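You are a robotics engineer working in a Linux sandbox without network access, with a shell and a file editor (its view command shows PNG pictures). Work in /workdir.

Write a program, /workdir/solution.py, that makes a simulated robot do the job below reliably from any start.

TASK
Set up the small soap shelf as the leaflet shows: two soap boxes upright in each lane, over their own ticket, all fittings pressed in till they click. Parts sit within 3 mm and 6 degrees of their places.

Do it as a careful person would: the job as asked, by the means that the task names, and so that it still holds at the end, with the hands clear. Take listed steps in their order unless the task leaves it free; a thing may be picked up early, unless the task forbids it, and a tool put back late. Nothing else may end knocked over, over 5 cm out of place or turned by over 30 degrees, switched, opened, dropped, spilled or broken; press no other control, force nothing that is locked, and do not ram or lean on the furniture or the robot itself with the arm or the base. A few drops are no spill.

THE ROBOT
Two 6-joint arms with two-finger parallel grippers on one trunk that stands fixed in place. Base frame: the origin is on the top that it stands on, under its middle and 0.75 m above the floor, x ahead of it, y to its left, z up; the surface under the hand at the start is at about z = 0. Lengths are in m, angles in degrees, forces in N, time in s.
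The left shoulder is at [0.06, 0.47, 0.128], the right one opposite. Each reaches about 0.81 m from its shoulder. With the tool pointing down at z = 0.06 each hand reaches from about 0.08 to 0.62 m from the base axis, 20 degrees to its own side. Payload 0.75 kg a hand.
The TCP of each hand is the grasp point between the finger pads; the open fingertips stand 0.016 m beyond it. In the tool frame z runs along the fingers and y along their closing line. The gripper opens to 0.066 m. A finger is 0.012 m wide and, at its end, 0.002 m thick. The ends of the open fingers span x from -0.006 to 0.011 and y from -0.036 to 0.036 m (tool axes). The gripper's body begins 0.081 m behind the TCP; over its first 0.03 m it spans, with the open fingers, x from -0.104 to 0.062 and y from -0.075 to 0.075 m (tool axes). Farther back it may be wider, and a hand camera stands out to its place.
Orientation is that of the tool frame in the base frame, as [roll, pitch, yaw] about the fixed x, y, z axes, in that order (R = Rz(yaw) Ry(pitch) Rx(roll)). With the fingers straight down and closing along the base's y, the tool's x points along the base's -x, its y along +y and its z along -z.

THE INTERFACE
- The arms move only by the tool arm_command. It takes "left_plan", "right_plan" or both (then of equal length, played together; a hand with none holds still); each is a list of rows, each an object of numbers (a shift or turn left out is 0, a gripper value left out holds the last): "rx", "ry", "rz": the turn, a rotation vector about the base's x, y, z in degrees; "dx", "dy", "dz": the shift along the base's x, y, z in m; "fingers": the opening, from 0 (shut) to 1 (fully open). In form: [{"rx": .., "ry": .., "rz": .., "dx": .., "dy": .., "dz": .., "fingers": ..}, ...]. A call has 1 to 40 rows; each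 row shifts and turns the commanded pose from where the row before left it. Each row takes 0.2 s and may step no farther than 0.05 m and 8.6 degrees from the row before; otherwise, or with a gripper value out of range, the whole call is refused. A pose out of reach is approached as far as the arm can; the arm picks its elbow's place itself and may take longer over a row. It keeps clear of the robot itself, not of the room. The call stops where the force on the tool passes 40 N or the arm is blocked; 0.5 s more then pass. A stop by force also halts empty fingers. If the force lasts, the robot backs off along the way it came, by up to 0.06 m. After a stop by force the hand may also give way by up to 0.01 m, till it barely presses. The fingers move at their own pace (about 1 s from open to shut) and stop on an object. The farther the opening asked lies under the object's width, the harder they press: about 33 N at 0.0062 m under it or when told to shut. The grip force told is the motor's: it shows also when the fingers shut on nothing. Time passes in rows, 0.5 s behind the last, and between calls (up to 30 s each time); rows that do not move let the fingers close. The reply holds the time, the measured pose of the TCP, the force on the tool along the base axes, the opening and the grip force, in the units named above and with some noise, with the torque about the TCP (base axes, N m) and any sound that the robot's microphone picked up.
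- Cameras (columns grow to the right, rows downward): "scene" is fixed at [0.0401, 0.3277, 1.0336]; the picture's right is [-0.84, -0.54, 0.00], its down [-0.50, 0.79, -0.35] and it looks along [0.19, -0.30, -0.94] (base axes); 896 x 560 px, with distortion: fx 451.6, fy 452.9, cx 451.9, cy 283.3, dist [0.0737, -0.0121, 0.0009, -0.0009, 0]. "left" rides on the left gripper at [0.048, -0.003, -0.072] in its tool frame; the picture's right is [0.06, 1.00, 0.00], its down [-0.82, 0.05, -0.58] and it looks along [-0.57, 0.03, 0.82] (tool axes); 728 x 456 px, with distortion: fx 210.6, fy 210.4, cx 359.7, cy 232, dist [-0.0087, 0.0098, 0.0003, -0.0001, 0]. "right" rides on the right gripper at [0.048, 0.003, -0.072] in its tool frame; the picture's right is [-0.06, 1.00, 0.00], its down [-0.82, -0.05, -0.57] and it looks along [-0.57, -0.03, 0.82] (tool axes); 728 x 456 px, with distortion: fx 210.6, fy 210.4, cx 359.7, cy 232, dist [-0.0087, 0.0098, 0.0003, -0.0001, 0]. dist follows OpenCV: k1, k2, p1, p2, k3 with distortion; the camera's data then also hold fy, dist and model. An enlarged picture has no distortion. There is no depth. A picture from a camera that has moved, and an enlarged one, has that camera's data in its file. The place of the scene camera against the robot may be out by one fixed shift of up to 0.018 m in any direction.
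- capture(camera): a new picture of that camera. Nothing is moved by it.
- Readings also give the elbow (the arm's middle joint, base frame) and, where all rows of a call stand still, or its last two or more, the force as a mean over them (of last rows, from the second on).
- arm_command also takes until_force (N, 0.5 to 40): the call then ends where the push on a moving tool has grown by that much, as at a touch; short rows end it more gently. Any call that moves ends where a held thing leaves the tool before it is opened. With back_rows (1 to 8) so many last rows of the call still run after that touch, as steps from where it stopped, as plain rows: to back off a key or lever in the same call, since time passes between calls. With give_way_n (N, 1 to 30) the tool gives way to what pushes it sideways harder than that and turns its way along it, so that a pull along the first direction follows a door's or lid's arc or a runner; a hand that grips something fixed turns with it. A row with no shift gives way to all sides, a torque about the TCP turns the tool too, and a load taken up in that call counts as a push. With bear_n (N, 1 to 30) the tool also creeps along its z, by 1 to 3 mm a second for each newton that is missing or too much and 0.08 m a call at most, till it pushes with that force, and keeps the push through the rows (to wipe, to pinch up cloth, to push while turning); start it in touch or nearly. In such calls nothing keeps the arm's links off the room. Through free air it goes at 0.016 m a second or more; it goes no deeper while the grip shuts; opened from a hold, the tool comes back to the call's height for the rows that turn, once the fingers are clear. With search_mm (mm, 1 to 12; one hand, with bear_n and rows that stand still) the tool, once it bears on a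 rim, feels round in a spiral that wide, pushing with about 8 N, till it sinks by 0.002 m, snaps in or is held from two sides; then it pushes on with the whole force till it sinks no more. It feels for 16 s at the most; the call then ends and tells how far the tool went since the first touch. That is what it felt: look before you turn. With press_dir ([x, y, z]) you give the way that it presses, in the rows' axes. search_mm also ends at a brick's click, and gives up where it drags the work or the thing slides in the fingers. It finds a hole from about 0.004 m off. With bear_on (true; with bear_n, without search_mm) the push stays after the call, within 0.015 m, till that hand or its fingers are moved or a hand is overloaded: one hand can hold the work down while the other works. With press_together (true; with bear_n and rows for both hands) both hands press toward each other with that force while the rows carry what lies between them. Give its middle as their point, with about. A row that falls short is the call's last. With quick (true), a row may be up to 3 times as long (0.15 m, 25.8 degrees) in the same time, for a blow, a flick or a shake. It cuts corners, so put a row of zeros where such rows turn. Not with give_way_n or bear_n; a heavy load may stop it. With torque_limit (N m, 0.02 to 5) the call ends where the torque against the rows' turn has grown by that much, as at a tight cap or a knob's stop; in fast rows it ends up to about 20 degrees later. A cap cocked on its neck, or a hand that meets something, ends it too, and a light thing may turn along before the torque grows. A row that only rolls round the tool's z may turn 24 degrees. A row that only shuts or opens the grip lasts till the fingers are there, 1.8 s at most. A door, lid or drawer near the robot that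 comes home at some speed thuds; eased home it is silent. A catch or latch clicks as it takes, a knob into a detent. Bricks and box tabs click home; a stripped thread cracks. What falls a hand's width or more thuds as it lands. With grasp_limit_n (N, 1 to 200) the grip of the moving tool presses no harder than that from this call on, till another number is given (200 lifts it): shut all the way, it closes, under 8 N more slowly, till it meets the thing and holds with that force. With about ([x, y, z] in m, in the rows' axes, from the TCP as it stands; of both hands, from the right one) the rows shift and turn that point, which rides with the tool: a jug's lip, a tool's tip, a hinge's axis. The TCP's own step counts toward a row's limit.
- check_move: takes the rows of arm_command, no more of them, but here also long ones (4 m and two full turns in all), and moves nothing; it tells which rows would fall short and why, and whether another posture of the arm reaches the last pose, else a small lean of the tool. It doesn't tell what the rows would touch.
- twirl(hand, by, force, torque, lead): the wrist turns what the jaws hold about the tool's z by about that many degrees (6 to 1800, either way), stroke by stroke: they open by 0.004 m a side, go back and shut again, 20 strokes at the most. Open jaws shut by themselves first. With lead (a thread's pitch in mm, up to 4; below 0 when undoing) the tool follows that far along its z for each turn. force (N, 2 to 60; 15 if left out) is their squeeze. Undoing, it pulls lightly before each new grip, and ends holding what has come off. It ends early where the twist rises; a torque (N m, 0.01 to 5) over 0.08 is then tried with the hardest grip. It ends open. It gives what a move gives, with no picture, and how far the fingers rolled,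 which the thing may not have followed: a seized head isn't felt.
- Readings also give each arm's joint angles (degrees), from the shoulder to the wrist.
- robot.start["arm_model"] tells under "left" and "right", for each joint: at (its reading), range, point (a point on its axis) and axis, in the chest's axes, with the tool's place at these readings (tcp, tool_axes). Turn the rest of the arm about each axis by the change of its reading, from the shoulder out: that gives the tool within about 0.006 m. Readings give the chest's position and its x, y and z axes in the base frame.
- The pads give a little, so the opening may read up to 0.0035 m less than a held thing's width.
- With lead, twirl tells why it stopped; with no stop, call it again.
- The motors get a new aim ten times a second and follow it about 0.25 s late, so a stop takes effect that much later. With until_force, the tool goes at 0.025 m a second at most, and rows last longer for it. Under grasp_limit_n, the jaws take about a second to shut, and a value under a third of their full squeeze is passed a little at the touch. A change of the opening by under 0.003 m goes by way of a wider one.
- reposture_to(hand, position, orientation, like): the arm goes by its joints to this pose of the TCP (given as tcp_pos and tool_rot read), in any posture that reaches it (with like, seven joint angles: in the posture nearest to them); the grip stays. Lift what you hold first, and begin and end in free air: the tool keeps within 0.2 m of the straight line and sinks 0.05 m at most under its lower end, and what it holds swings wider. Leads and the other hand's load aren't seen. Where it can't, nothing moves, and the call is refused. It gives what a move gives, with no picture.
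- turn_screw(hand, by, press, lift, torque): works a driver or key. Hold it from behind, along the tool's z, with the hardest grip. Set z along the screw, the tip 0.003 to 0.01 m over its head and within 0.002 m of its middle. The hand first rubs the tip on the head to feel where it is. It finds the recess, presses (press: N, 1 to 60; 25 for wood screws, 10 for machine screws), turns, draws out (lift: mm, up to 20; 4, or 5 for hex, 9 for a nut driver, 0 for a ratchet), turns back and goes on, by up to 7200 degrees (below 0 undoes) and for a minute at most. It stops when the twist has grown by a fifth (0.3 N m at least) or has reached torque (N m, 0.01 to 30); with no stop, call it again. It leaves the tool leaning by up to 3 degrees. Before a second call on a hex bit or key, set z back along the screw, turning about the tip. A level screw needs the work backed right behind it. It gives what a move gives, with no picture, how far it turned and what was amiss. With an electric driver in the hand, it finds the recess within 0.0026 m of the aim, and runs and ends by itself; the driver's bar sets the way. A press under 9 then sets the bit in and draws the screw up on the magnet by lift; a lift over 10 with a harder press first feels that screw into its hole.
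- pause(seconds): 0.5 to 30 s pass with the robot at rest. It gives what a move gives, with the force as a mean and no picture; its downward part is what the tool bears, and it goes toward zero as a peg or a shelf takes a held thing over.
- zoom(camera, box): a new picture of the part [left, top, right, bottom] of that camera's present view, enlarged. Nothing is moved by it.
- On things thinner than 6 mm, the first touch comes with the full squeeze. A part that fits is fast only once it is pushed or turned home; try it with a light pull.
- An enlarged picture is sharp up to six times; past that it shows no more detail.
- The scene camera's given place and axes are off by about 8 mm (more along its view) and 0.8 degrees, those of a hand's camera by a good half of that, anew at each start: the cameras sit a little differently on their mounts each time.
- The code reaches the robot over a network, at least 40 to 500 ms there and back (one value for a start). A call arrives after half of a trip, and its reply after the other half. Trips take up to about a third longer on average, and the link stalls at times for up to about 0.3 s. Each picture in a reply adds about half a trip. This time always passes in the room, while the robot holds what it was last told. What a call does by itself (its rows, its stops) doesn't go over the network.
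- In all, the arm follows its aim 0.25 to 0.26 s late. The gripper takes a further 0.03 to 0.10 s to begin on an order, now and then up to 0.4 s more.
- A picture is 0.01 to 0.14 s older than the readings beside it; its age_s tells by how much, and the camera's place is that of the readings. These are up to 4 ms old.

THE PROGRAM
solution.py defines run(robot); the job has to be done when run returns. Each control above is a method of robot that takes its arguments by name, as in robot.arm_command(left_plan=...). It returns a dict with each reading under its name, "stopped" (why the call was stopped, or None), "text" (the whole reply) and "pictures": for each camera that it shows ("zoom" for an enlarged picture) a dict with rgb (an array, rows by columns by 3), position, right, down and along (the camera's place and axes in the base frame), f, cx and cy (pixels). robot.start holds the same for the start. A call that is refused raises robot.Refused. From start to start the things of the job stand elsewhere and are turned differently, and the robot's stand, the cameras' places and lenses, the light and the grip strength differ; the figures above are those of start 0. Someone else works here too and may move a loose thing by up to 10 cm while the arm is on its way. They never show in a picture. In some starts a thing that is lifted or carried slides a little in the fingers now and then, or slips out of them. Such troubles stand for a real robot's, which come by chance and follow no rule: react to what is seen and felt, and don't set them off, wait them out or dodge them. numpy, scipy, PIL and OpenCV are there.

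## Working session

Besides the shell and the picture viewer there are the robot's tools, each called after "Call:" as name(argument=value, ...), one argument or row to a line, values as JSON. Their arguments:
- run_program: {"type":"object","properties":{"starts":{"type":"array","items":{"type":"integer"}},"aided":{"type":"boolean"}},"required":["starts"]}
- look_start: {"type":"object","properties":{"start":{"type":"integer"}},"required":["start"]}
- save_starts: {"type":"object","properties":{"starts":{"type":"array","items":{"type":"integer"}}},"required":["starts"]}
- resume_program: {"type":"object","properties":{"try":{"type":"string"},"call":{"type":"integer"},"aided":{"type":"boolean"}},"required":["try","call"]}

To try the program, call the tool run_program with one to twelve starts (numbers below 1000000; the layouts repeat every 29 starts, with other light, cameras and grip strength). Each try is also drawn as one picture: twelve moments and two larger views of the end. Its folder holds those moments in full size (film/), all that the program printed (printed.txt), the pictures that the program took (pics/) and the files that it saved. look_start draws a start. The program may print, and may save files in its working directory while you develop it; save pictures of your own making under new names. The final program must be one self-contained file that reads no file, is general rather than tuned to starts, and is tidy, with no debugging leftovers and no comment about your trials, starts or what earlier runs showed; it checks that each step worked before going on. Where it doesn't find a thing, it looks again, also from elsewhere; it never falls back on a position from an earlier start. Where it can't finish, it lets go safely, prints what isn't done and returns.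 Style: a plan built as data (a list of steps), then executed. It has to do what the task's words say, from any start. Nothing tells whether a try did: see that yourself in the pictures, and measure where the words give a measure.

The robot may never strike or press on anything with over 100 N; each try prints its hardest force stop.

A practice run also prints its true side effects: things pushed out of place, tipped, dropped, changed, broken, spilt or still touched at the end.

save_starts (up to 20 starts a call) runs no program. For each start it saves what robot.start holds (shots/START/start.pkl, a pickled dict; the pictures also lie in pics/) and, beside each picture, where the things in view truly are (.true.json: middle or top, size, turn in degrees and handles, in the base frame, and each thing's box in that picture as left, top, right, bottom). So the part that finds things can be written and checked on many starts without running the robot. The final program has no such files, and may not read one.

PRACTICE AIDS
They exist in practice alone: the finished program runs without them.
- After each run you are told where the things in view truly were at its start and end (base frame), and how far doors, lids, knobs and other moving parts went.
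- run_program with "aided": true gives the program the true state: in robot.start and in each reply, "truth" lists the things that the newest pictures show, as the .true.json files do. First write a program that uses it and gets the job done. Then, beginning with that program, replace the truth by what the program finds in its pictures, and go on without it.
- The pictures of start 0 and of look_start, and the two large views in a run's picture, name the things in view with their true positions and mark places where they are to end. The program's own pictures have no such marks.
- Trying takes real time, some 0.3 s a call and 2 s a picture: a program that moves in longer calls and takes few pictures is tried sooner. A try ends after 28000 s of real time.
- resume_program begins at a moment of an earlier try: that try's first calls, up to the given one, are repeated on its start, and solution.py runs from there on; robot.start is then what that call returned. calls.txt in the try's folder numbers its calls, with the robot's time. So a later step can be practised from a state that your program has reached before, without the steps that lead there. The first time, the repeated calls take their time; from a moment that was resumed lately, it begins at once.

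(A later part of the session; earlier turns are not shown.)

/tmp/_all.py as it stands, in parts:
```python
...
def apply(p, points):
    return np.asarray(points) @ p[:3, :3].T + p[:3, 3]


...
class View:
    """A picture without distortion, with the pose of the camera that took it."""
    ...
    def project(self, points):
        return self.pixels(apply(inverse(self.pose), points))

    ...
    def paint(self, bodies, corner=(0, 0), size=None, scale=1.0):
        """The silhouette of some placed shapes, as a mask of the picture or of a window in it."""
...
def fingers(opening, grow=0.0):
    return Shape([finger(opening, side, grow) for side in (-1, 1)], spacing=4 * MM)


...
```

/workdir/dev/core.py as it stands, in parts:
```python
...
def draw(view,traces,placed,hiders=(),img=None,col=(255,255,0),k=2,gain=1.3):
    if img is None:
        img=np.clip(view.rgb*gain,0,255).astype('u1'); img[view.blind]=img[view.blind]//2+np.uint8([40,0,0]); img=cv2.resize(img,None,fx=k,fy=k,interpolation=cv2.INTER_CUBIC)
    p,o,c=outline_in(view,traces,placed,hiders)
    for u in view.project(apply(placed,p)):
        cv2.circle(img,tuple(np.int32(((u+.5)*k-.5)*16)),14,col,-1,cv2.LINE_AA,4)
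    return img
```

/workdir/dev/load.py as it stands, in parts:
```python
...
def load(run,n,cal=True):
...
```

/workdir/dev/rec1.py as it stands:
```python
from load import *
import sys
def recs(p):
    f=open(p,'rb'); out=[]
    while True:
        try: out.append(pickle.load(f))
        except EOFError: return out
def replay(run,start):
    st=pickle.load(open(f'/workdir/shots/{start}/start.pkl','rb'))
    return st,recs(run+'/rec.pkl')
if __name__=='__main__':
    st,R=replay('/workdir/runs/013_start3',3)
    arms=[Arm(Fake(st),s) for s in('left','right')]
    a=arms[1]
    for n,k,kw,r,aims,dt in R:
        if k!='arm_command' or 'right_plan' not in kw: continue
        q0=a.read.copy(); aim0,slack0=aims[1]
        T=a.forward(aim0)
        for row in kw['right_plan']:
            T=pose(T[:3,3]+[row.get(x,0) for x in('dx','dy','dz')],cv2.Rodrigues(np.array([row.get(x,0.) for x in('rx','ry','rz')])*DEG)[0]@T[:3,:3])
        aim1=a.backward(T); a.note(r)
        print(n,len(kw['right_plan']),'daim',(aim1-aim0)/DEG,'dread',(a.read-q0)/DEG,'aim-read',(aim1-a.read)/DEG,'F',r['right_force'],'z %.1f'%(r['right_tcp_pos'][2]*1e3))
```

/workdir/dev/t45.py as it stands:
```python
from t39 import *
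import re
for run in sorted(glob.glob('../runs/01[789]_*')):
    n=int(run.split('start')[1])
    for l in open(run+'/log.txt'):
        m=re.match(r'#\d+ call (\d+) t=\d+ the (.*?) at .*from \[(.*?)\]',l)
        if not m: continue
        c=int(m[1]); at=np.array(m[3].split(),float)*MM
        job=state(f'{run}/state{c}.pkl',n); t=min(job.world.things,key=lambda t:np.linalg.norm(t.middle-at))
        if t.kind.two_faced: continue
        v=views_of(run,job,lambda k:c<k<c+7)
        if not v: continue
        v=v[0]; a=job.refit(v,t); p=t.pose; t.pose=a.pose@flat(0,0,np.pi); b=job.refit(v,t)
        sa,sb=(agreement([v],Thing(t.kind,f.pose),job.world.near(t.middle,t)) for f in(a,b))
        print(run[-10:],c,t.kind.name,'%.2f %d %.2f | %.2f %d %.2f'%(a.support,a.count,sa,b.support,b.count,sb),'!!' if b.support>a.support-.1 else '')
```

```bash
cd /workdir/dev; cat >> w.py <<'EOF'
def pic_of(run):
    """call number -> picture number"""
    caps=[r[0] for r in recs(run+'/rec.pkl') if r[1]=='capture']
    nums=sorted({int(os.path.basename(f).split('_')[0]) for f in glob.glob(run+'/pics/*.png')}-{0})
    return dict(zip(caps,nums[-len(caps):]))
EOF
sed -i "s/    n=int(run.split('start')\[1\])$/    n=int(run.split('start')[1]); P=pic_of(run)/; s/v=views_of(run,job,lambda k:c<k<c+7)/v=views_of(run,job,lambda k:k==P[min(x for x in P if x>c)])/" t45.py; python3 t45.py
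```

```text
017_start0 432 back stop 0.96 184 0.92 | 0.38 66 0.49 
017_start0 454 back stop 1.00 163 0.93 | 0.29 66 0.63 
017_start0 470 back stop 1.00 181 0.92 | 0.38 66 0.48 
017_start0 497 back stop 1.00 172 0.92 | 0.60 83 0.80 
017_start0 517 back stop 0.99 181 0.91 | 0.36 63 0.47 
017_start0 539 lavender ticket 0.82 125 0.87 | 0.37 45 0.55 
017_start0 564 olive ticket 0.91 111 0.87 | 0.49 75 0.66 
017_start0 588 orange ticket 1.00 122 0.93 | 0.44 53 0.67 
017_start1 394 back stop 0.87 184 0.92 | 0.39 69 0.51 
017_start1 416 back stop 0.87 183 0.92 | 0.38 66 0.50 
017_start1 437 back stop 1.00 174 0.93 | 0.64 106 0.74 
017_start1 453 back stop 1.00 181 0.92 | 0.37 65 0.47 
017_start1 473 lavender ticket 0.74 112 0.89 | 0.27 33 0.54 
017_start1 498 olive ticket 0.99 121 0.88 | 0.67 102 0.68 
017_start1 533 orange ticket 0.93 142 0.92 | 0.40 49 0.58 
017_start2 395 back stop 0.97 187 0.92 | 0.36 63 0.48 
017_start2 421 back stop 0.99 181 0.92 | 0.37 65 0.48 
017_start2 446 back stop 0.98 169 0.92 | 0.57 100 0.45 
017_start2 467 lavender ticket 0.93 114 0.92 | 0.56 85 0.65 
017_start2 486 olive ticket 0.79 120 0.87 | 0.39 47 0.52 
017_start2 514 orange ticket 1.00 122 0.93 | 0.47 56 0.63 
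017_start4 456 back stop 0.99 189 0.92 | 0.37 65 0.50 
017_start4 483 back stop 1.00 190 0.92 | 0.36 63 0.47 
017_start4 507 back stop 1.00 174 0.92 | 0.60 104 0.72 
017_start4 523 back stop 1.00 174 0.91 | 0.57 100 0.46 
017_start4 545 lavender ticket 0.71 108 0.86 | 0.29 35 0.52 
017_start4 566 olive ticket 1.00 152 0.92 | 0.41 50 0.55 
017_start4 583 olive ticket 0.78 95 0.88 | 0.57 86 0.66 
017_start4 604 orange ticket 0.98 120 0.94 | 0.49 59 0.68 
018_start3 352 back stop 0.85 180 0.92 | 0.39 68 0.52 
018_start3 370 back stop 1.00 174 0.92 | 0.63 107 0.74 
018_start3 389 back stop 0.99 209 0.90 | 0.44 77 0.52 
018_start3 406 back stop 0.99 186 0.91 | 0.47 82 0.41 
018_start3 425 lavender ticket 0.00 0 0.00 | 0.00 0 0.00 !!
018_start3 438 lavender ticket 0.94 115 0.92 | 0.38 57 0.65 
018_start3 456 olive ticket 0.78 86 0.78 | 0.66 73 0.69 
018_start3 474 olive ticket 0.83 101 0.90 | 0.45 69 0.65 
018_start3 492 orange ticket 0.99 150 0.92 | 0.41 50 0.62 
018_start5 401 back stop 0.87 193 0.91 | 0.39 68 0.52 
018_start5 420 back stop 1.00 180 0.91 | 0.36 63 0.48 
018_start5 441 back stop 1.00 174 0.91 | 0.62 105 0.73 
018_start5 459 back stop 1.00 189 0.91 | 0.46 80 0.36 
018_start5 494 back stop 0.78 69 0.82 | 0.44 27 0.60 
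018_start5 515 lavender ticket 0.88 114 0.89 | 0.60 78 0.82 
018_start5 535 lavender ticket 0.88 114 0.90 | 0.60 78 0.82 
018_start5 552 lavender ticket 0.78 95 0.88 | 0.61 92 0.66 
018_start5 564 lavender ticket 0.84 102 0.88 | 0.63 96 0.66 
018_start5 576 lavender ticket 0.80 98 0.88 | 0.60 91 0.65 
018_start5 588 lavender ticket 0.73 89 0.88 | 0.55 83 0.65 
018_start5 608 olive ticket 0.87 103 0.91 | 0.74 96 0.86 
018_start5 626 olive ticket 0.84 103 0.84 | 0.38 57 0.64 
018_start5 648 orange ticket 0.99 121 0.90 | 0.45 54 0.66 
018_start5 669 orange ticket 1.00 122 0.92 | 0.58 88 0.65 
018_start6 81 olive ticket 0.91 138 0.91 | 0.54 59 0.75 
018_start6 434 back stop 0.96 186 0.93 | 0.37 64 0.51 
018_start6 453 back stop 0.97 167 0.93 | 0.31 59 0.62 
018_start6 485 back stop 0.92 82 0.86 | 0.39 24 0.61 
018_start6 516 back stop 0.95 73 0.85 | 0.35 20 0.62 
018_start6 538 back stop 0.95 155 0.92 | 0.33 60 0.50 
018_start6 556 back stop 1.00 188 0.92 | 0.33 58 0.47 
018_start6 578 lavender ticket 0.84 102 0.92 | 0.42 51 0.64 
018_start6 597 olive ticket 0.85 104 0.88 | 0.62 94 0.67 
018_start6 617 olive ticket 0.94 115 0.91 | 0.47 71 0.66 
018_start6 634 orange ticket 1.00 122 0.93 | 0.57 86 0.64 
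018_start7 476 back stop 0.99 190 0.92 | 0.38 65 0.47 
018_start7 495 back stop 0.99 191 0.92 | 0.38 66 0.48 
018_start7 512 back stop 0.95 166 0.92 | 0.40 89 0.62 
018_start7 543 back stop 1.00 172 0.91 | 0.49 90 0.67 
018_start7 568 lavender ticket 0.89 109 0.92 | 0.47 71 0.65 
018_start7 587 olive ticket 0.98 149 0.90 | 0.43 53 0.54 
018_start7 608 olive ticket 0.99 121 0.87 | 0.60 91 0.66 
018_start7 626 orange ticket 1.00 122 0.93 | 0.57 86 0.64 
19_start17 505 back stop 0.88 196 0.91 | 0.35 61 0.54 
19_start17 523 back stop 0.96 172 0.92 | 0.40 55 0.75 
19_start17 540 back stop 1.00 186 0.90 | 0.49 86 0.44 
19_start17 561 back stop 0.98 224 0.91 | 0.44 77 0.61 
19_start17 578 back stop 0.98 182 0.91 | 0.49 85 0.45 
19_start17 602 lavender ticket 0.95 116 0.91 | 0.41 63 0.64 
19_start17 619 olive ticket 0.89 135 0.87 | 0.41 50 0.64 
19_start17 641 orange ticket 1.00 122 0.92 | 0.48 58 0.67 
019_start8 416 back stop 1.00 174 0.92 | 0.63 107 0.72 
019_start8 436 back stop 0.97 189 0.92 | 0.54 91 0.63 
019_start8 454 back stop 0.98 187 0.92 | 0.37 64 0.49 
019_start8 480 back stop 0.98 192 0.92 | 0.49 88 0.70 
019_start8 498 back stop 1.00 194 0.91 | 0.31 55 0.45 
019_start8 515 lavender ticket 0.91 111 0.92 | 0.41 63 0.64 
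019_start8 534 olive ticket 0.78 119 0.87 | 0.41 50 0.54 
019_start8 554 orange ticket 0.98 120 0.92 | 0.54 82 0.66 
019_start9 412 back stop 1.00 182 0.92 | 0.38 66 0.48 
019_start9 430 back stop 1.00 181 0.93 | 0.33 58 0.45 
019_start9 448 back stop 0.98 165 0.92 | 0.41 71 0.53 
019_start9 465 back stop 1.00 182 0.92 | 0.47 82 0.44 
019_start9 483 lavender ticket 1.00 122 0.92 | 0.63 76 0.67 
019_start9 500 olive ticket 0.73 111 0.86 | 0.37 45 0.52 
019_start9 517 orange ticket 0.93 142 0.92 | 0.43 53 0.60 
```

```bash
cd /workdir/runs; sed -n '/^#.*orange ticket/,/^#.*flag/p' 019_start17/log.txt | cut -c1-150 | head -60; grep -n -B22 -A3 'flag does not click' 019_start17/log.txt | cut -c1-150
```

```text
#28 call 641 t=1214 the orange ticket at 84, -64.7 mm on the base left final from [450.5 290.7 15.5] tips (0, 1, 12) slant 20/20
  seen 1.00 122 [1.0 -0.4 -0.3 0.1 -0.0 0.4] | far
    at [-0.7 -1.1 -0.4] [-0.1 -0.3 0.1] F [0.4 0.5 2.1] 
    at [-0.8 0.8 -0.6] [-0.1 0.2 0.3] F [-1.1 1.3 3.1] 
    at [-0.7 0.8 -0.6] [-0.1 0.2 0.1] F [-0.8 0.1 2.6] 
  gripped 52.9 of 54 F 30.1
  held 1.00 48 [-0.2 1.4 0.5 0.6 -0.1 0.2] open 52.9 | far
  base 0.69 503 [-0.4 0.4 -1.0 0.1 -0.1 -0.0]
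    at [0.3 0.9 4.7] [0.4 -0.9 0.1] F [9.1 3.9 -0.4] 
    at [-0.0 0.7 0.8] [0.4 -1.1 0.1] F [9.4 3.8 0.6] 
    at [-0.6 1.0 -1.0] [0.0 0.0 0.2] F [-7.8 -3.9 -0.4] 
    at [0.9 0.8 6.8] [0.5 -0.3 -0.1] F [-1.7 -1.8 14.7] 
    at [0.6 0.4 6.3] [-0.1 -0.6 0.3] F [-0.5 0.5 18.3] 
    >> call 658 arm_command stopped in row 2 (left hand): the force on the tool passed its limit at 40 N (the readings 
  TROUBLE at call 658: stopped in row 2 (left hand): the force on the tool passed its limit at 40 N (the readings are from after the stop); open 52.9 
  held 0.94 45 [0.3 0.0 0.2 -0.0 -0.1 0.1] open 52.9 | far
  base 0.72 523 [-0.3 0.2 -1.0 0.1 -0.1 0.0]
    at [-0.2 0.3 3.8] [0.0 -0.2 -0.2] F [-3.5 -2.0 1.0] 
    at [-1.0 0.2 -1.7] [-0.2 0.3 0.0] F [-9.4 -3.4 -1.3] 
    at [-0.3 1.2 -1.4] [0.0 0.1 -0.0] F [2.8 2.2 2.2] 
    at [-0.1 0.2 7.7] [0.0 -0.1 0.3] F [-4.4 -2.5 8.4] 
    at [-0.3 -0.1 4.8] [-0.3 -0.3 0.6] F [-2.5 1.5 10.6] 
    >> call 668 arm_command  : snap
    at [-0.3 0.0 1.4] [-1.1 -0.6 1.0] F [-0.1 4.9 13.4] 
    at [-0.3 -0.0 1.1] [-1.3 -0.6 0.9] F [-5.3 -0.2 7.5] 
    at [1.9 1.3 5.7] [-1.2 -1.0 1.0] F [-1.2 -1.0 -0.8] released
#29 call 671 t=1256 the flag at 134, -65 mm on the base right final from [580.4 -262.2 51.9] tips (0, 0, 36) slant 5/5
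470-    at [-0.3 0.0 1.4] [-1.1 -0.6 1.0] F [-0.1 4.9 13.4] 
471-    at [-0.3 -0.0 1.1] [-1.3 -0.6 0.9] F [-5.3 -0.2 7.5] 
472-    at [1.9 1.3 5.7] [-1.2 -1.0 1.0] F [-1.2 -1.0 -0.8] released
473-#29 call 671 t=1256 the flag at 134, -65 mm on the base right final from [580.4 -262.2 51.9] tips (0, 0, 36) slant 5/5
474-  seen 0.92 127 [1.1 0.3 -0.0 0.0 0.2 0.1] | no truth
475-    at [-0.3 0.9 2.8] [0.4 0.4 0.2] F [-4.4 8.9 0.5] 
476-    at [-0.3 1.4 4.3] [1.2 0.3 0.2] F [-2.5 8.2 0.9] 
477-    at [-0.9 -1.1 -4.2] [-0.5 -0.1 -0.2] F [4.1 -9.6 -0.8] 
478-    at [0.1 0.1 0.1] [-0.5 -0.1 -0.2] F [3.3 -8.8 -1.7] 
479-    at [0.8 0.4 0.2] [-0.2 0.0 -0.2] F [-1.7 3.2 2.3] 
480-  gripped 4.9 of 6 F 30.3
481-  held 0.71 72 [1.6 -0.5 -0.2 -0.9 -1.6 -0.2] open 4.9 | no truth
482-  base 0.75 293 [-0.4 -0.0 -0.4 -0.1 0.1 -0.0]
483-    at [0.9 1.1 1.0] [-0.1 -0.1 -0.2] F [-2.5 0.5 2.3] 
484-    at [-0.1 1.6 -2.0] [0.2 0.2 0.0] F [-1.1 1.0 1.2] 
485-    at [0.1 -0.4 -0.4] [-0.2 -0.2 0.3] F [5.5 -4.1 -1.0] 
486-    at [-0.3 0.1 0.9] [-0.1 -0.1 -0.1] F [-0.3 1.3 2.1] 
487-    at [-1.2 0.8 7.9] [0.4 0.4 0.0] F [1.6 0.9 18.4] 
488-    at [-1.4 1.0 7.9] [0.7 0.7 0.3] F [0.7 0.5 19.5] 
489-    at [-1.3 1.0 7.9] [0.7 0.7 0.3] F [0.1 -1.6 21.7] 
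490-    at [-0.9 0.6 7.4] [0.7 0.6 0.5] F [0.2 0.5 22.2] 
491-    at [2.0 -0.3 5.3] [0.6 0.1 0.4] F [-0.2 1.3 26.2] 
492:  TROUBLE at call 693: the flag does not click; open 4.9 tips [357.5 -89.0 54.8]
493-  held 0.69 60 [-9.0 -0.0 1.5 -0.2 12.2 -0.1] open 4.9 | no truth
494-  TROUBLE at call 697: the flag has slid in the fingers; open 4.9 tips [359.8 -89.3 104.7]
495-  held 0.72 63 [-0.4 0.2 0.1 -0.0 0.5 -0.0] open 4.9 | no truth
```

```bash
cd /workdir/dev; cat t36.py; cd ../runs; for r in 01[789]_*; do echo "== $r"; sed -n '/^#.*the flag at/,/inspect/p' $r/log.txt | grep -v "^    at\|inspect" | cut -c1-130 | head -14; done
```

```text
from t27 import *
def hyp(d,down,turn):
    g=d['tool'][:3,:3].T@(0,0,-1.0); g=unit(g*(1,0,1))
    return pose(TIPS+g*down*MM,rot_y(turn*DEG))@pose(-TIPS)@d['pose']
by={}
for d in helds(sys.argv[1]):
    a=fit_from(d,d['pose'],.9,2); by.setdefault(d['kind'].split()[-1],[]).append(a.support)
    if a.support<.88:
        b=max((fit_from(d,hyp(d,x,t),2,4) for x,t in itertools.product((0,4,9),(0,-8,8))),key=merit)
        mv=to_twist(inverse(d['tool']@d['pose']@pose(d['K'].shape.middle))@b.pose@pose(d['K'].shape.middle))
        print(d['f'][1:],d['kind'],'prior',err(d,d['tool']@d['pose']),'| tight %.2f %d'%(a.support,a.count),err(d,a.pose),'| slid %.2f %d'%(b.support,b.count),err(d,b.pose),'moved %.1f %.1f'%(np.linalg.norm(mv[:3])/MM,np.linalg.norm(mv[3:])/DEG),'gain %.2f'%((merit(b)-merit(a))/max(b.count,1)),'TAKEN' if b.support>.88 and merit(b)>merit(a)+.2*b.count else '')
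for k,x in by.items(): print(k,len(x),np.percentile(x,[0,10,50]))
== 017_start0
#26 call 612 t=1181 the flag at 134, -65 mm on the base right final from [456.3 -128.3 52.3] tips (0, 0, 36) slant 0/0
  seen 0.92 113 [0.6 0.0 -0.7 0.2 -0.5 -1.0] | no truth
  gripped 4.9 of 6 F 33.2
  held 0.79 71 [-0.4 0.0 -1.1 0.0 1.6 -0.1] open 4.9 | no truth
  base 0.94 81 [-0.1 -0.5 -0.5 -0.1 -0.0 0.1]
    >> call 625  : snap
  check 0.72 103 [-2.1 0.3 0.2 0.0 -0.0 -1.4] | no truth
== 017_start1
#23 call 553 t=1019 the flag at 134, -65 mm on the base right final from [452.6 -285.0 52.3] tips (0, 0, 36) slant 0/0
  seen 0.98 107 [0.5 -0.3 -0.9 0.1 0.4 -0.7] | no truth
  gripped 5.0 of 6 F 30.1
  held 0.79 77 [0.9 -0.2 0.2 -0.7 -0.6 -0.4] open 5.0 | no truth
  base 0.95 86 [-0.2 -0.8 -0.4 -0.2 -0.0 -0.0]
  TROUBLE at call 577: the flag does not click; open 5.3 tips [301.6 -100.5 51.9]
  held 0.87 79 [-4.9 0.3 5.1 1.1 7.8 -0.1] open 5.0 | no truth
  TROUBLE at call 581: the flag has slid in the fingers; open 5.0 tips [304.4 -99.6 99.5]
  held 0.95 74 [0.2 -0.0 0.8 -0.1 -2.3 -0.7] open 5.0 | no truth
  base 0.97 90 [-0.3 -1.0 -0.6 -0.3 0.0 -0.0]
  TROUBLE at call 594: the flag does not click; open 5.0 tips [303.4 -101.6 44.1]
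  held 0.76 70 [-1.2 0.1 2.1 0.1 0.4 0.2] open 5.0 | no truth
  base 0.98 94 [-0.1 -0.9 -0.5 -0.2 -0.0 -0.0]
    >> call 602  : snap
== 017_start2
#22 call 534 t=959 the flag at 134, -65 mm on the base right final from [354.4 -270.8 52.3] tips (0, 0, 36) slant 15/15
  seen 0.98 133 [0.0 -0.4 -0.2 0.4 -0.0 0.8] | no truth
  gripped 4.9 of 6 F 33.2
  held 0.68 60 [-0.4 0.3 -3.0 0.6 1.8 0.3] open 4.9 | no truth
  base 0.99 81 [-0.6 -0.8 -0.5 -0.2 -0.0 0.1]
    >> call 550  : snap
    >> call 552  : pop
  check 0.82 104 [-1.0 -1.0 -0.4 -0.1 0.0 1.3] | no truth
== 017_start4
#27 call 625 t=1224 the flag at 134, -65 mm on the base right final from [420.1 -209.8 52.3] tips (0, 0, 36) slant 0/0
  seen 0.91 119 [-1.2 -0.2 -0.1 -0.7 -0.2 0.3] | no truth
  gripped 4.7 of 6 F 32.9
  held 0.63 60 [0.5 1.3 1.1 0.7 -2.4 -0.3] open 4.7 | no truth
  base 0.92 82 [-0.6 -0.9 1.0 -0.1 0.2 -0.1]
    >> call 640  : snap
  check 0.85 112 [-1.3 -1.5 0.0 0.2 0.5 -0.5] | no truth
== 018_start3
#24 call 518 t=795 the flag at 134, -65 mm on the base right final from [520.2 -244.7 52.3] tips (0, 0, 36) slant 0/0
  seen 0.83 107 [-1.2 1.3 -0.1 0.1 0.6 2.7] | no truth
  gripped 4.9 of 6 F 27.7
  held 0.72 67 [-0.2 -0.5 0.0 -1.1 0.4 -0.5] open 4.9 | no truth
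  base 0.93 85 [-0.4 -2.8 0.1 -0.5 0.1 -0.0]
    >> call 533 arm_command  : snap
== 018_start5
#31 call 692 t=1320 the flag at 134, -65 mm on the base right final from [511.6 -247.6 52.3] tips (0, 0, 36) slant 0/0
  seen 0.88 108 [-0.4 0.2 -0.1 0.2 -0.1 -0.3] | no truth
  gripped 4.8 of 6 F 33.0
  held 0.94 92 [0.0 -0.1 -4.4 0.1 -6.7 -0.6] open 4.8 | no truth
  TROUBLE at call 703: the flag has slid in the fingers; open 4.8 tips [311.9 -81.6 104.3]
  held 0.96 88 [0.1 0.1 0.2 0.2 -0.4 0.0] open 4.8 | no truth
  base 0.96 109 [0.7 -0.6 -1.0 -0.2 -0.2 0.0]
  TROUBLE at call 717: the flag does not click; open 4.8 tips [308.7 -77.5 52.2]
  held 0.97 88 [0.4 -0.2 0.1 -0.3 -0.2 -0.4] open 4.8 | no truth
  base 0.95 106 [0.7 -0.7 -1.0 -0.2 -0.2 0.0]
    >> call 731 arm_command  : snap
== 018_start6
#29 call 653 t=1359 the flag at 134, -65 mm on the base right final from [287.7 -268.8 52.3] tips (0, 0, 36) slant 0/0
  seen 0.96 111 [1.1 3.2 -0.0 0.2 -0.4 3.9] | no truth
  gripped 4.8 of 6 F 33.0
  held 0.75 74 [0.4 0.5 0.2 -0.1 -0.5 0.3] open 4.8 | no truth
  base 0.91 75 [-1.3 -1.1 0.4 -0.2 0.2 0.0]
  TROUBLE at call 671: the flag does not click; open 4.8 tips [339.8 -86.4 56.1]
  held 0.87 81 [0.2 -0.4 0.8 -0.5 -5.6 -1.0] open 4.8 | no truth
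  TROUBLE at call 675: the flag has slid in the fingers; open 4.8 tips [341.0 -88.5 101.7]
  held 0.96 85 [-0.0 0.0 -0.4 -0.0 0.1 -0.0] open 4.8 | no truth
  base 0.88 74 [-1.4 -0.9 0.3 -0.2 0.2 -0.0]
    >> call 686 arm_command  : snap
== 018_start7
#30 call 644 t=1300 the flag at 134, -65 mm on the base right final from [431.3 -140.8 52.3] tips (0, 0, 36) slant 0/0
  seen 0.95 120 [0.4 -0.1 -0.1 -0.0 -0.6 -1.9] | no truth
  gripped 4.8 of 6 F 32.0
  held 0.92 97 [0.2 0.1 -3.4 -0.1 -1.7 0.0] open 4.8 | no truth
  base 0.94 89 [0.5 -0.3 -0.5 -0.1 -0.1 0.0]
    >> call 659 arm_command  : snap
== 019_start16
== 019_start17
#29 call 671 t=1256 the flag at 134, -65 mm on the base right final from [580.4 -262.2 51.9] tips (0, 0, 36) slant 5/5
  seen 0.92 127 [1.1 0.3 -0.0 0.0 0.2 0.1] | no truth
  gripped 4.9 of 6 F 30.3
  held 0.71 72 [1.6 -0.5 -0.2 -0.9 -1.6 -0.2] open 4.9 | no truth
  base 0.75 293 [-0.4 -0.0 -0.4 -0.1 0.1 -0.0]
  TROUBLE at call 693: the flag does not click; open 4.9 tips [357.5 -89.0 54.8]
  held 0.69 60 [-9.0 -0.0 1.5 -0.2 12.2 -0.1] open 4.9 | no truth
  TROUBLE at call 697: the flag has slid in the fingers; open 4.9 tips [359.8 -89.3 104.7]
  held 0.72 63 [-0.4 0.2 0.1 -0.0 0.5 -0.0] open 4.9 | no truth
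  base 0.86 441 [-0.3 -0.0 -0.2 -0.1 0.0 -0.1]
    >> call 705 arm_command  : snap
== 019_start8
== 019_start9
#25 call 534 t=822 the flag at 134, -65 mm on the base right final from [416.7 -289.2 51.9] tips (0, 0, 36) slant 10/10
  seen 0.95 139 [-0.3 0.2 0.0 0.0 0.1 -0.9] | no truth
  gripped 5.0 of 6 F 30.2
  held 0.64 68 [0.4 -0.3 0.2 -0.9 -0.3 -0.4] open 5.0 | no truth
  base 0.70 261 [-0.3 -0.8 -0.0 -0.1 0.1 -0.0]
    >> call 553 arm_command  : snap
```

```bash
cd /workdir/dev; cat t27.py; cat > t46.py <<'EOF'
from w import *
ims=[]
for f in sorted(glob.glob('../runs/01[789]_*/held*.pkl')):
    d=pickle.load(open(f,'rb'))
    if d['kind']!='flag': continue
    v=View.__new__(View); v.rgb=cv2.imdecode(d['rgb'],1).astype('f4'); v.focal,v.centre=d['focal'],d['centre']; v.size=np.array(v.rgb.shape[1::-1]); v.empty=np.unpackbits(d['empty'])[:v.size.prod()].reshape(v.size[::-1])>0; v.maps,v.masks={},{}; v.pose=d['cam']
    v.blind=v.empty|(v.paint([(fingers(round(d['opening']),1.5),d['tool'])])>0)
    im=draw(v,FLAG.traces,d['tool']@d['pose'],k=3,col=(255,0,0)); c=v.project(apply(d['tool']@d['pose'],(0,0,.03)))
    im=cv2.getRectSubPix(im,(330,520),tuple(map(float,c*3))); cv2.putText(im,f[8:],(2,14),0,.45,(255,255,255)); ims.append(im)
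ims=[ims[i] for i in (0,1,5,6,8,11,14,15)]
cv2.imwrite('m.png',np.vstack([np.hstack(ims[:4]),np.hstack(ims[4:8])])[:,:,::-1])
EOF
python3 t46.py
```

```text
from t23 import *
def helds(pat):
  for run in sorted(glob.glob(pat)):
    tb=None; ns=sorted(int(f.split('state')[1][:-4]) for f in glob.glob(run+'/state*.pkl'))
    for f in sorted(glob.glob(run+'/held*.pkl'),key=lambda f:int(f.split('held')[1][:-4])):
        d=held(f); n=int(f.split('held')[1][:-4]); T=d['truth'] or []; T=T['things'] if isinstance(T,dict) else T
        for t in T:
            if 'base' in t['name']: tb=flat(*t['centre'][:2],t['yaw']*DEG)
        st=pickle.load(open(f'{run}/state{max(k for k in ns if k<n)}.pkl','rb'))
        d['hiders']=[t for t in (Thing(KIND[k],p,ft) for k,p,ft in st['things'] if ft or k!=d['kind']) if np.linalg.norm(t.middle-d['tool'][:3,3])<.3]
        d['true']=None
        if tb is not None:
            m=apply(d['tool']@d['pose'],d['K'].shape.middle)
            for t in T:
                c=apply(d['base']@inverse(tb),t['centre'])
                if d['kind'].split()[-1] in t['name'] and np.linalg.norm(m-c)<.02: d['true']=c
        yield d
from t18 import held
def fit_from(d,held,slide,turn):
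    prior=spread(np.array((slide,.7,slide))*MM,np.array((1.5,turn,1.5))*DEG,held[:3,:3],apply(inverse(held),TIPS))
    return fit_edges([d['view']],d['K'].traces,d['tool']@held,prior,d['hiders'])
def merit(fit): return fit.count*(1.7-.7/max(fit.support,.01))
def err(d,p): return f1((d['true']-apply(p,d['K'].shape.middle))@d['tool'][:3,:3]/MM) if d['true'] is not None else '-'
if __name__=='__main__':
  by={}
  for d in helds(sys.argv[1]):
    a=fit_from(d,d['pose'],.9,2); by.setdefault(d['kind'].split()[-1],[]).append(a.support)
    if a.support<.85:
        b=max((fit_from(d,pose(TIPS+(x*MM,0,z*MM),rot_y(t*DEG))@pose(-TIPS)@d['pose'],4,8) for x,z,t in itertools.product((0,-6,6),(0,7),(0,-10,10))),key=merit)
        mv=to_twist(inverse(d['tool']@d['pose']@pose(d['K'].shape.middle))@b.pose@pose(d['K'].shape.middle))
        print(d['f'][1:],d['kind'],'prior',err(d,d['tool']@d['pose']),'| tight %.2f %d'%(a.support,a.count),err(d,a.pose),'| slid %.2f %d'%(b.support,b.count),err(d,b.pose),'moved %.1f %.1f'%(np.linalg.norm(mv[:3])/MM,np.linalg.norm(mv[3:])/DEG),'TAKEN' if merit(b)>merit(a)+.25*b.count else '')
  for k,x in by.items(): print(k,len(x),np.percentile(x,[0,10,50]))
```

View /workdir/dev/m.png

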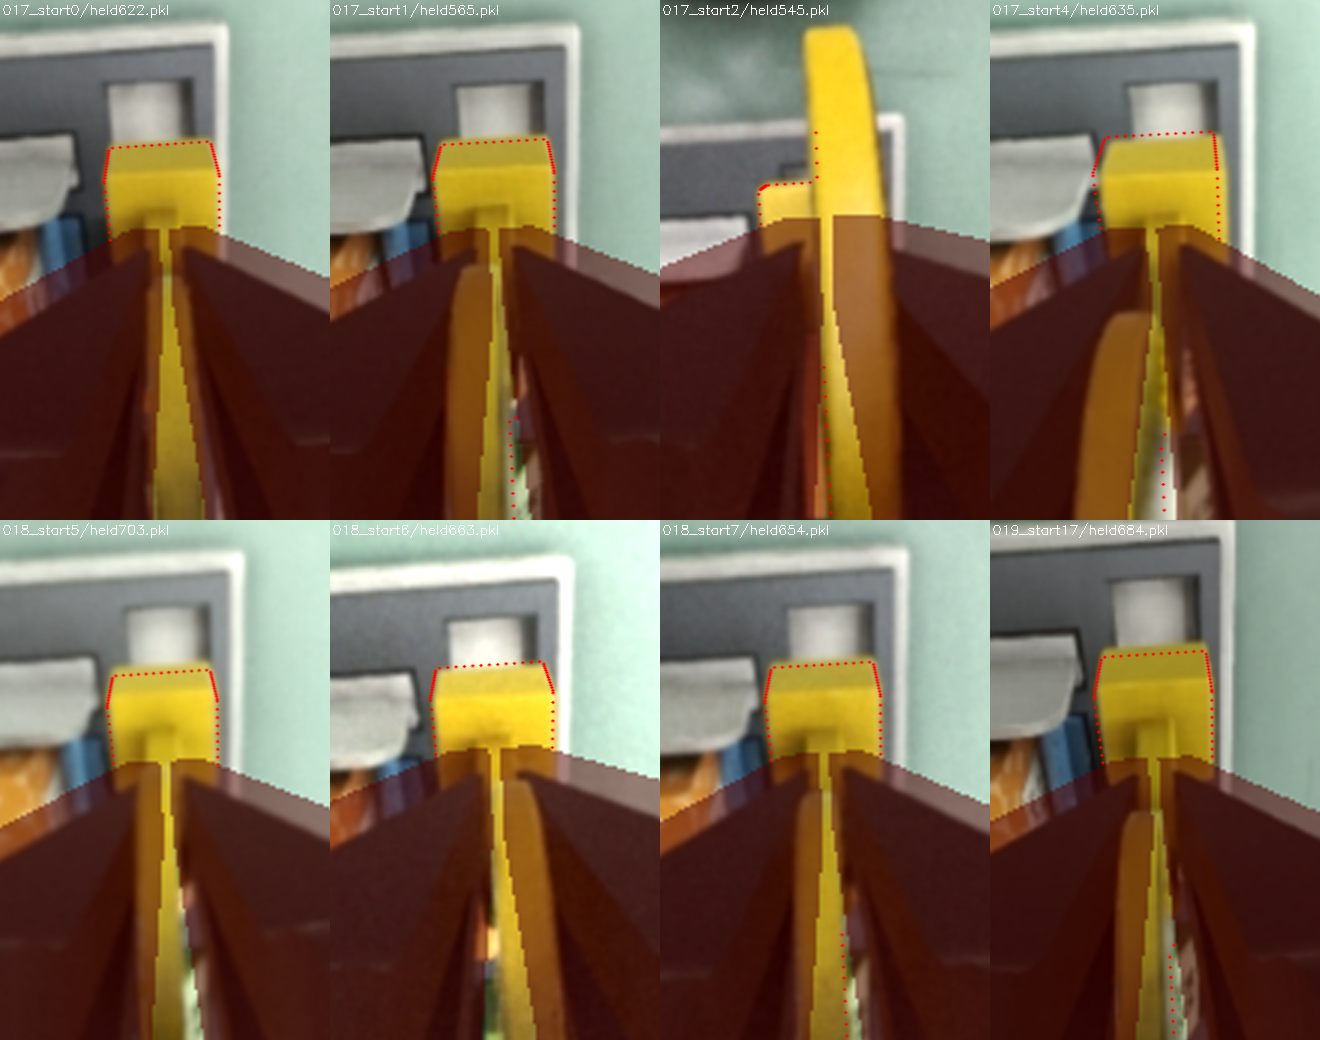

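```bash
cd /workdir/runs; for r in 017_start1 018_start5 018_start6 018_start7 019_start9 017_start4; do echo "== $r"; sed -n '/^#.*the flag at/,/inspect/p' $r/log.txt | sed -n '/gripped/,$p' | grep -v "inspect" | cut -c1-110 | head -48; done
```

```text
== 017_start1
  gripped 5.0 of 6 F 30.1
  held 0.79 77 [0.9 -0.2 0.2 -0.7 -0.6 -0.4] open 5.0 | no truth
  base 0.95 86 [-0.2 -0.8 -0.4 -0.2 -0.0 -0.0]
    at [-0.3 1.4 -0.8] [0.0 -0.1 -0.1] F [-2.7 1.8 2.3] 
    at [-0.8 -0.6 0.9] [0.1 0.2 -0.1] F [-1.2 0.6 1.9] 
    at [-2.6 1.7 7.7] [0.7 0.9 -0.0] F [-1.9 3.0 15.5] 
    at [-2.4 1.5 7.6] [0.8 1.1 0.1] F [-2.8 2.7 19.6] 
    at [-2.1 1.3 7.2] [0.8 1.0 0.1] F [-2.5 0.3 21.9] 
    at [-1.6 1.1 7.0] [0.4 1.1 0.2] F [-4.1 1.3 29.1] 
    at [-0.9 0.2 6.5] [0.3 0.9 0.3] F [-3.2 0.7 27.3] 
    at [-0.6 -0.5 5.9] [0.2 0.8 0.3] F [-3.4 0.1 29.0] 
    at [0.4 -1.6 4.5] [0.0 0.6 0.3] F [-5.1 0.5 31.0] 
  TROUBLE at call 577: the flag does not click; open 5.3 tips [301.6 -100.5 51.9]
  held 0.87 79 [-4.9 0.3 5.1 1.1 7.8 -0.1] open 5.0 | no truth
  TROUBLE at call 581: the flag has slid in the fingers; open 5.0 tips [304.4 -99.6 99.5]
  held 0.95 74 [0.2 -0.0 0.8 -0.1 -2.3 -0.7] open 5.0 | no truth
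  base 0.97 90 [-0.3 -1.0 -0.6 -0.3 0.0 -0.0]
    at [-0.4 -0.1 -0.4] [0.1 -0.1 0.1] F [-2.4 1.8 1.8] 
    at [-0.3 -0.2 1.8] [0.2 0.0 0.2] F [-2.1 0.7 1.6] 
    at [-1.2 1.8 5.3] [0.7 0.6 -0.3] F [-1.0 1.7 14.9] 
    at [-1.8 1.3 5.3] [0.7 0.7 -0.2] F [2.0 1.0 16.9] 
    at [-1.6 1.0 5.0] [0.7 0.7 -0.2] F [-1.9 2.5 25.4] 
    at [-1.2 1.0 4.5] [0.3 0.8 -0.1] F [0.5 1.7 26.9] 
    at [-0.5 0.6 3.7] [0.2 0.7 -0.1] F [0.9 2.1 29.9] 
    at [-0.3 0.2 2.5] [0.1 0.8 -0.2] F [0.4 2.8 31.0] 
  TROUBLE at call 594: the flag does not click; open 5.0 tips [303.4 -101.6 44.1]
  held 0.76 70 [-1.2 0.1 2.1 0.1 0.4 0.2] open 5.0 | no truth
  base 0.98 94 [-0.1 -0.9 -0.5 -0.2 -0.0 -0.0]
    at [-0.6 -0.2 -0.1] [-0.1 0.0 -0.0] F [-1.5 1.5 1.4] 
    at [-0.5 -0.1 0.3] [-0.1 0.1 0.1] F [-1.7 0.8 1.9] 
    at [-0.1 -0.6 0.0] [-0.2 0.0 0.1] F [-0.4 -0.5 2.2] 
    >> call 602  : snap
stops so far: 1, the hardest at 40 N
    at [-0.1 -1.0 -1.2] [0.0 -0.1 -0.0] F [-1.7 1.4 11.9] snap
stops so far: 1, the hardest at 40 N
  check 0.90 106 [-0.1 -0.7 -0.3 -0.3 0.3 0.3] | no truth
== 018_start5
  gripped 4.8 of 6 F 33.0
  held 0.94 92 [0.0 -0.1 -4.4 0.1 -6.7 -0.6] open 4.8 | no truth
  TROUBLE at call 703: the flag has slid in the fingers; open 4.8 tips [311.9 -81.6 104.3]
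  held 0.96 88 [0.1 0.1 0.2 0.2 -0.4 0.0] open 4.8 | no truth
  base 0.96 109 [0.7 -0.6 -1.0 -0.2 -0.2 0.0]
    at [0.1 -0.7 0.6] [-0.1 0.2 0.0] F [-0.0 1.2 1.5] 
    at [1.1 0.7 0.6] [0.2 -0.1 -0.0] F [-0.5 0.2 1.7] 
    at [-2.1 1.3 0.2] [0.2 0.2 -0.1] F [5.0 -2.4 -1.5] 
    at [2.5 -1.7 -2.1] [-0.5 -0.9 0.1] F [1.5 -0.1 0.7] 
    at [-0.9 0.0 0.7] [-0.2 -0.2 0.0] F [5.1 -2.8 -2.1] 
    at [-1.9 0.1 4.8] [0.2 0.4 0.1] F [-0.2 -1.5 13.5] 
    at [-0.6 -0.8 -0.7] [-0.0 -0.1 -0.3] F [-2.2 1.7 11.8] 
    at [-0.6 -0.9 -1.0] [-0.1 -0.0 -0.3] F [-0.9 2.7 17.2] 
    at [-0.6 -1.0 -1.0] [-0.2 0.2 -0.3] F [0.6 0.6 19.5] 
    at [-0.6 -1.1 -1.2] [-0.2 0.4 -0.3] F [-1.7 3.4 24.2] 
    at [-0.5 -1.2 -1.8] [-0.4 0.5 -0.4] F [0.1 3.0 25.5] 
  TROUBLE at call 717: the flag does not click; open 4.8 tips [308.7 -77.5 52.2]
  held 0.97 88 [0.4 -0.2 0.1 -0.3 -0.2 -0.4] open 4.8 | no truth
  base 0.95 106 [0.7 -0.7 -1.0 -0.2 -0.2 0.0]
    at [0.1 -0.4 0.4] [0.1 -0.2 -0.1] F [-0.9 0.8 1.8] 
    at [0.6 1.8 0.0] [0.1 -0.2 -0.1] F [-0.6 -0.1 2.5] 
    at [0.7 0.1 -0.7] [-0.4 -0.2 0.1] F [0.1 -0.4 0.8] 
    at [-0.4 -0.1 0.7] [-0.0 0.2 0.2] F [0.6 -0.1 2.8] 
    at [-0.5 -0.5 -1.6] [-0.0 0.2 0.1] F [-1.9 1.6 10.2] 
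    at [-0.4 -0.7 -1.8] [0.3 0.3 0.1] F [-1.8 2.6 15.4] 
    at [-0.3 -1.2 -1.7] [0.2 0.3 0.1] F [0.1 1.4 15.8] 
    at [0.2 -1.3 -2.8] [0.2 0.3 -0.4] F [-2.4 4.4 23.4] 
    at [0.4 -1.3 -3.1] [0.1 0.3 -0.4] F [2.0 2.2 22.3] 
    >> call 731 arm_command  : snap
    at [2.0 -0.8 -4.8] [-0.4 0.3 -0.7] F [2.5 2.7 25.2] 
    at [2.6 -0.5 -4.7] [-0.3 0.1 -0.9] F [4.6 -1.0 5.6] 
== 018_start6
  gripped 4.8 of 6 F 33.0
  held 0.75 74 [0.4 0.5 0.2 -0.1 -0.5 0.3] open 4.8 | no truth
  base 0.91 75 [-1.3 -1.1 0.4 -0.2 0.2 0.0]
    at [-0.6 -0.4 0.1] [-0.2 -0.3 0.3] F [-0.6 0.6 1.5] 
    at [-1.3 0.1 1.0] [-0.1 -0.2 0.3] F [0.0 0.3 1.7] 
    at [1.1 0.6 -1.9] [-0.2 -0.3 -0.0] F [-1.1 0.6 1.5] 
    at [-0.1 1.7 6.2] [0.1 0.2 -0.3] F [1.3 0.4 15.9] 
    at [-0.6 1.6 6.1] [0.4 0.5 -0.1] F [-0.5 -0.3 19.0] 
    at [-1.1 0.9 5.8] [0.5 0.6 -0.1] F [0.3 -0.1 21.8] 
    at [-1.2 0.6 5.8] [0.4 0.6 -0.1] F [0.4 -0.3 22.8] 
    at [-1.3 -0.0 5.5] [0.3 0.7 -0.1] F [-2.4 0.7 28.2] 
  TROUBLE at call 671: the flag does not click; open 4.8 tips [339.8 -86.4 56.1]
  held 0.87 81 [0.2 -0.4 0.8 -0.5 -5.6 -1.0] open 4.8 | no truth
  TROUBLE at call 675: the flag has slid in the fingers; open 4.8 tips [341.0 -88.5 101.7]
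  held 0.96 85 [-0.0 0.0 -0.4 -0.0 0.1 -0.0] open 4.8 | no truth
  base 0.88 74 [-1.4 -0.9 0.3 -0.2 0.2 -0.0]
    at [-0.2 -0.0 0.5] [-0.0 0.1 -0.1] F [-1.5 0.6 2.9] 
    at [-0.0 -0.4 0.1] [0.0 0.3 0.1] F [-1.0 0.7 2.8] 
    at [0.1 -0.9 0.9] [0.1 0.1 0.1] F [-1.5 0.6 4.3] 
    at [0.1 -0.8 0.7] [0.1 0.2 0.1] F [3.2 -2.2 7.3] 
    at [0.0 -0.9 0.6] [0.0 0.2 0.1] F [3.0 -2.4 13.4] 
    at [0.0 -0.9 0.5] [0.0 0.2 0.1] F [3.0 -1.4 16.2] 
    at [0.2 -1.5 0.2] [-0.1 0.3 -0.1] F [-2.6 2.3 23.7] 
    >> call 686 arm_command  : snap
    at [1.1 -1.3 -0.8] [-0.2 0.1 -0.2] F [0.3 2.1 29.1] 
    at [1.6 -1.4 -1.3] [-0.4 -0.0 -0.3] F [6.2 -3.3 5.0] 
== 018_start7
  gripped 4.8 of 6 F 32.0
  held 0.92 97 [0.2 0.1 -3.4 -0.1 -1.7 0.0] open 4.8 | no truth
  base 0.94 89 [0.5 -0.3 -0.5 -0.1 -0.1 0.0]
    at [0.2 1.1 -0.0] [0.1 0.1 -0.1] F [-0.3 -0.1 2.3] 
    at [-0.3 -0.1 -0.4] [0.1 0.1 0.1] F [-0.9 0.2 3.1] 
    at [0.1 -0.4 1.2] [0.1 0.1 0.1] F [-0.9 0.4 1.5] 
    at [0.1 -0.7 -1.4] [-0.0 -0.1 -0.0] F [-3.0 1.1 2.4] 
    >> call 659 arm_command  : snap
    at [0.9 -0.5 -3.3] [-0.0 -0.0 -0.0] F [-3.9 0.9 3.4] 
    at [1.1 -0.5 -3.4] [-0.0 -0.1 -0.0] F [-0.6 0.9 6.9] 
== 019_start9
  gripped 5.0 of 6 F 30.2
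  held 0.64 68 [0.4 -0.3 0.2 -0.9 -0.3 -0.4] open 5.0 | no truth
  base 0.70 261 [-0.3 -0.8 -0.0 -0.1 0.1 -0.0]
    at [0.4 0.3 1.8] [0.3 -0.1 -0.1] F [-8.1 5.1 0.8] 
    at [1.2 -0.8 -1.4] [0.4 0.1 -0.0] F [-7.5 4.6 0.0] 
    at [-1.5 0.7 -0.7] [0.5 0.9 -0.1] F [-0.7 -0.6 -2.1] 
    at [0.1 1.3 2.7] [0.5 0.5 0.1] F [-1.5 -0.2 -1.7] 
    at [1.6 -0.5 -3.7] [0.3 0.3 0.0] F [-7.9 4.3 -0.2] 
    at [-2.1 0.6 5.4] [0.1 0.2 0.1] F [9.0 -5.0 3.3] 
    at [-1.7 1.1 4.9] [0.2 0.2 0.1] F [1.0 1.5 12.3] 
    >> call 553 arm_command  : snap
    at [-0.5 0.4 -0.4] [0.1 -0.3 0.2] F [-3.0 0.7 8.5] 
    at [-0.7 0.7 -0.4] [0.0 -0.5 0.1] F [4.4 -2.3 3.5] 
    at [-1.3 0.6 1.0] [-0.1 -0.3 0.1] F [4.3 -2.8 -1.4] released
== 017_start4
  gripped 4.7 of 6 F 32.9
  held 0.63 60 [0.5 1.3 1.1 0.7 -2.4 -0.3] open 4.7 | no truth
  base 0.92 82 [-0.6 -0.9 1.0 -0.1 0.2 -0.1]
    at [-0.7 -1.1 1.8] [0.0 0.2 -0.0] F [-0.6 0.6 1.4] 
    at [-0.5 0.9 0.3] [0.1 -0.4 -0.2] F [-1.2 1.8 2.2] 
    at [-0.8 0.1 0.6] [-0.2 -0.1 0.3] F [-2.4 -0.6 2.7] 
    >> call 640  : snap
    at [-0.3 -0.4 -1.5] [-0.3 0.0 0.2] F [-0.4 -1.1 14.7] snap
  check 0.85 112 [-1.3 -1.5 0.0 0.2 0.5 -0.5] | no truth
```

```bash
cd /workdir/dev; cat > t47.py <<'EOF'
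import glob,re,sys,numpy as np
np.set_printoptions(precision=1,suppress=True,linewidth=200)
by={}
for f in sorted(g for p in sys.argv[1:] for g in glob.glob(p+'/log.txt')):
    step=None; seq=[]; snap=None
    for l in list(open(f))+['#']:
        if l.startswith('#') or l.startswith('  held') or 'TROUBLE' in l:
            if seq and step and 'box' not in step:
                k=next((i for i,s in enumerate(seq) if s[3]>6.5),len(seq))
                if snap is not None and snap<len(seq): by.setdefault(step,[]).append(seq[snap][:3])
                s=seq[k:(snap+1 if snap is not None else None)]
                if sum(x[2]>5 for x in s)>=2 or snap is None: print(f[8:-8],step[:22],'OK ' if snap is not None else 'FAIL',' '.join('(%.1f %.1f) %.1f/%.0fN'%tuple(x) for x in s))
            seq=[]; snap=None; on=False
            if m:=re.match(r'#.* the (.*?) mm on the base \w+ (\w+)',l): step=m[1] if m[2]=='final' else None
        if l.startswith('  base'): on=True
        elif ': snap' in l and snap is None: snap=len(seq)
        elif (m:=re.match(r'\s+at \[(.*?)\] \[.*?\] F \[(.*?)\]',l)) and on and 'released' not in l: seq.append([*map(float,m[1].split()),float(m[2].split()[2])])
for k,v in by.items(): print(k,len(v),np.median(v,0),np.std(v,0))
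EOF
python3 t47.py '../runs/01[789]_*'
```

```text
017_start1 divider at -126, 14 OK  (1.8 1.9) 6.0/11N (1.6 1.9) 5.8/20N (-0.6 -0.4) -1.1/12N
017_start1 olive ticket at 0, -64 FAIL (-1.4 0.1) 5.2/15N
017_start1 flag at 134, -65 FAIL (-2.6 1.7) 7.7/16N (-2.4 1.5) 7.6/20N (-2.1 1.3) 7.2/22N (-1.6 1.1) 7.0/29N (-0.9 0.2) 6.5/27N (-0.6 -0.5) 5.9/29N (0.4 -1.6) 4.5/31N
017_start1 flag at 134, -65 FAIL (-1.2 1.8) 5.3/15N (-1.8 1.3) 5.3/17N (-1.6 1.0) 5.0/25N (-1.2 1.0) 4.5/27N (-0.5 0.6) 3.7/30N (-0.3 0.2) 2.5/31N
018_start5 flag at 134, -65 FAIL (-1.9 0.1) 4.8/14N (-0.6 -0.8) -0.7/12N (-0.6 -0.9) -1.0/17N (-0.6 -1.0) -1.0/20N (-0.6 -1.1) -1.2/24N (-0.5 -1.2) -1.8/26N
018_start6 flag at 134, -65 FAIL (-0.1 1.7) 6.2/16N (-0.6 1.6) 6.1/19N (-1.1 0.9) 5.8/22N (-1.2 0.6) 5.8/23N (-1.3 -0.0) 5.5/28N
018_start7 back stop at 84, 44.4 FAIL (-0.2 -4.9) 6.1/7N (-0.3 -4.9) 5.9/15N (-0.4 -4.8) 5.7/18N (-0.7 -4.6) 5.4/21N (-0.7 -4.2) 4.7/20N
019_start16 divider at -42, 14 OK  (1.8 1.6) 7.1/15N (1.4 1.4) 6.8/18N (1.0 1.1) 6.3/18N (0.0 -0.3) 0.5/19N
019_start16 divider at 42, 14 OK  (0.5 -2.0) -2.6/8N (-0.2 -0.5) -0.8/-1N (0.2 1.4) 9.2/12N (0.1 1.5) 9.1/16N (-0.0 1.2) 8.9/19N (-0.7 -0.3) 8.7/23N (-0.4 -1.8) 5.1/26N
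019_start17 front fence at 84, -36 FAIL (2.5 0.2) 6.5/9N
019_start17 orange ticket at 84, - FAIL (0.9 0.8) 6.8/15N (0.6 0.4) 6.3/18N
019_start17 flag at 134, -65 FAIL (-1.2 0.8) 7.9/18N (-1.4 1.0) 7.9/20N (-1.3 1.0) 7.9/22N (-0.9 0.6) 7.4/22N (2.0 -0.3) 5.3/26N
019_start8 lavender ticket at -84 OK  (0.5 -0.4) 9.2/16N (0.2 -0.7) 8.9/18N (-0.9 -1.4) 3.3/19N
divider at -126, 14 12 [-0.3 -0.1 -0.4] [0.4 0.5 0.8]
divider at -42, 14 12 [-0.2 -0.3 -0.5] [0.5 0.5 0.7]
divider at 42, 14 12 [ 0.1 -0.1 -0.1] [0.4 0.7 1.8]
divider at 126, 14 12 [ 0.2 -0.6 -0.2] [0.5 0.6 1.1]
front fence at -84, -36 12 [ 0.5 -0.5 -0.5] [0.6 0.3 1.3]
front fence at 0, -36 12 [ 0.6 -0.4 -0.4] [0.5 0.3 2.1]
front fence at 84, -36 12 [ 0.2 -0.6 -1.2] [1.3 0.3 1.2]
back stop at -84, 44.4 11 [-0.5 -0.1 -0.7] [0.4 0.5 0.7]
back stop at 0, 44.4 13 [-0.3  0.2 -0.9] [0.7 1.  0.7]
back stop at 84, 44.4 12 [ 0.9 -0.9 -0.9] [1. 1. 1.]
lavender ticket at -84, -64.7 11 [ 0.1 -0.7 -0.4] [0.4 0.4 2.3]
olive ticket at 0, -64.7 11 [ 0.1 -0.6 -0.3] [0.5 0.6 1.1]
orange ticket at 84, -64.7 11 [ 0. -1.  0.] [0.3 0.6 0.8]
flag at 134, -65 10 [ 0.6 -0.5 -1.1] [0.8 0.7 2.3]
```

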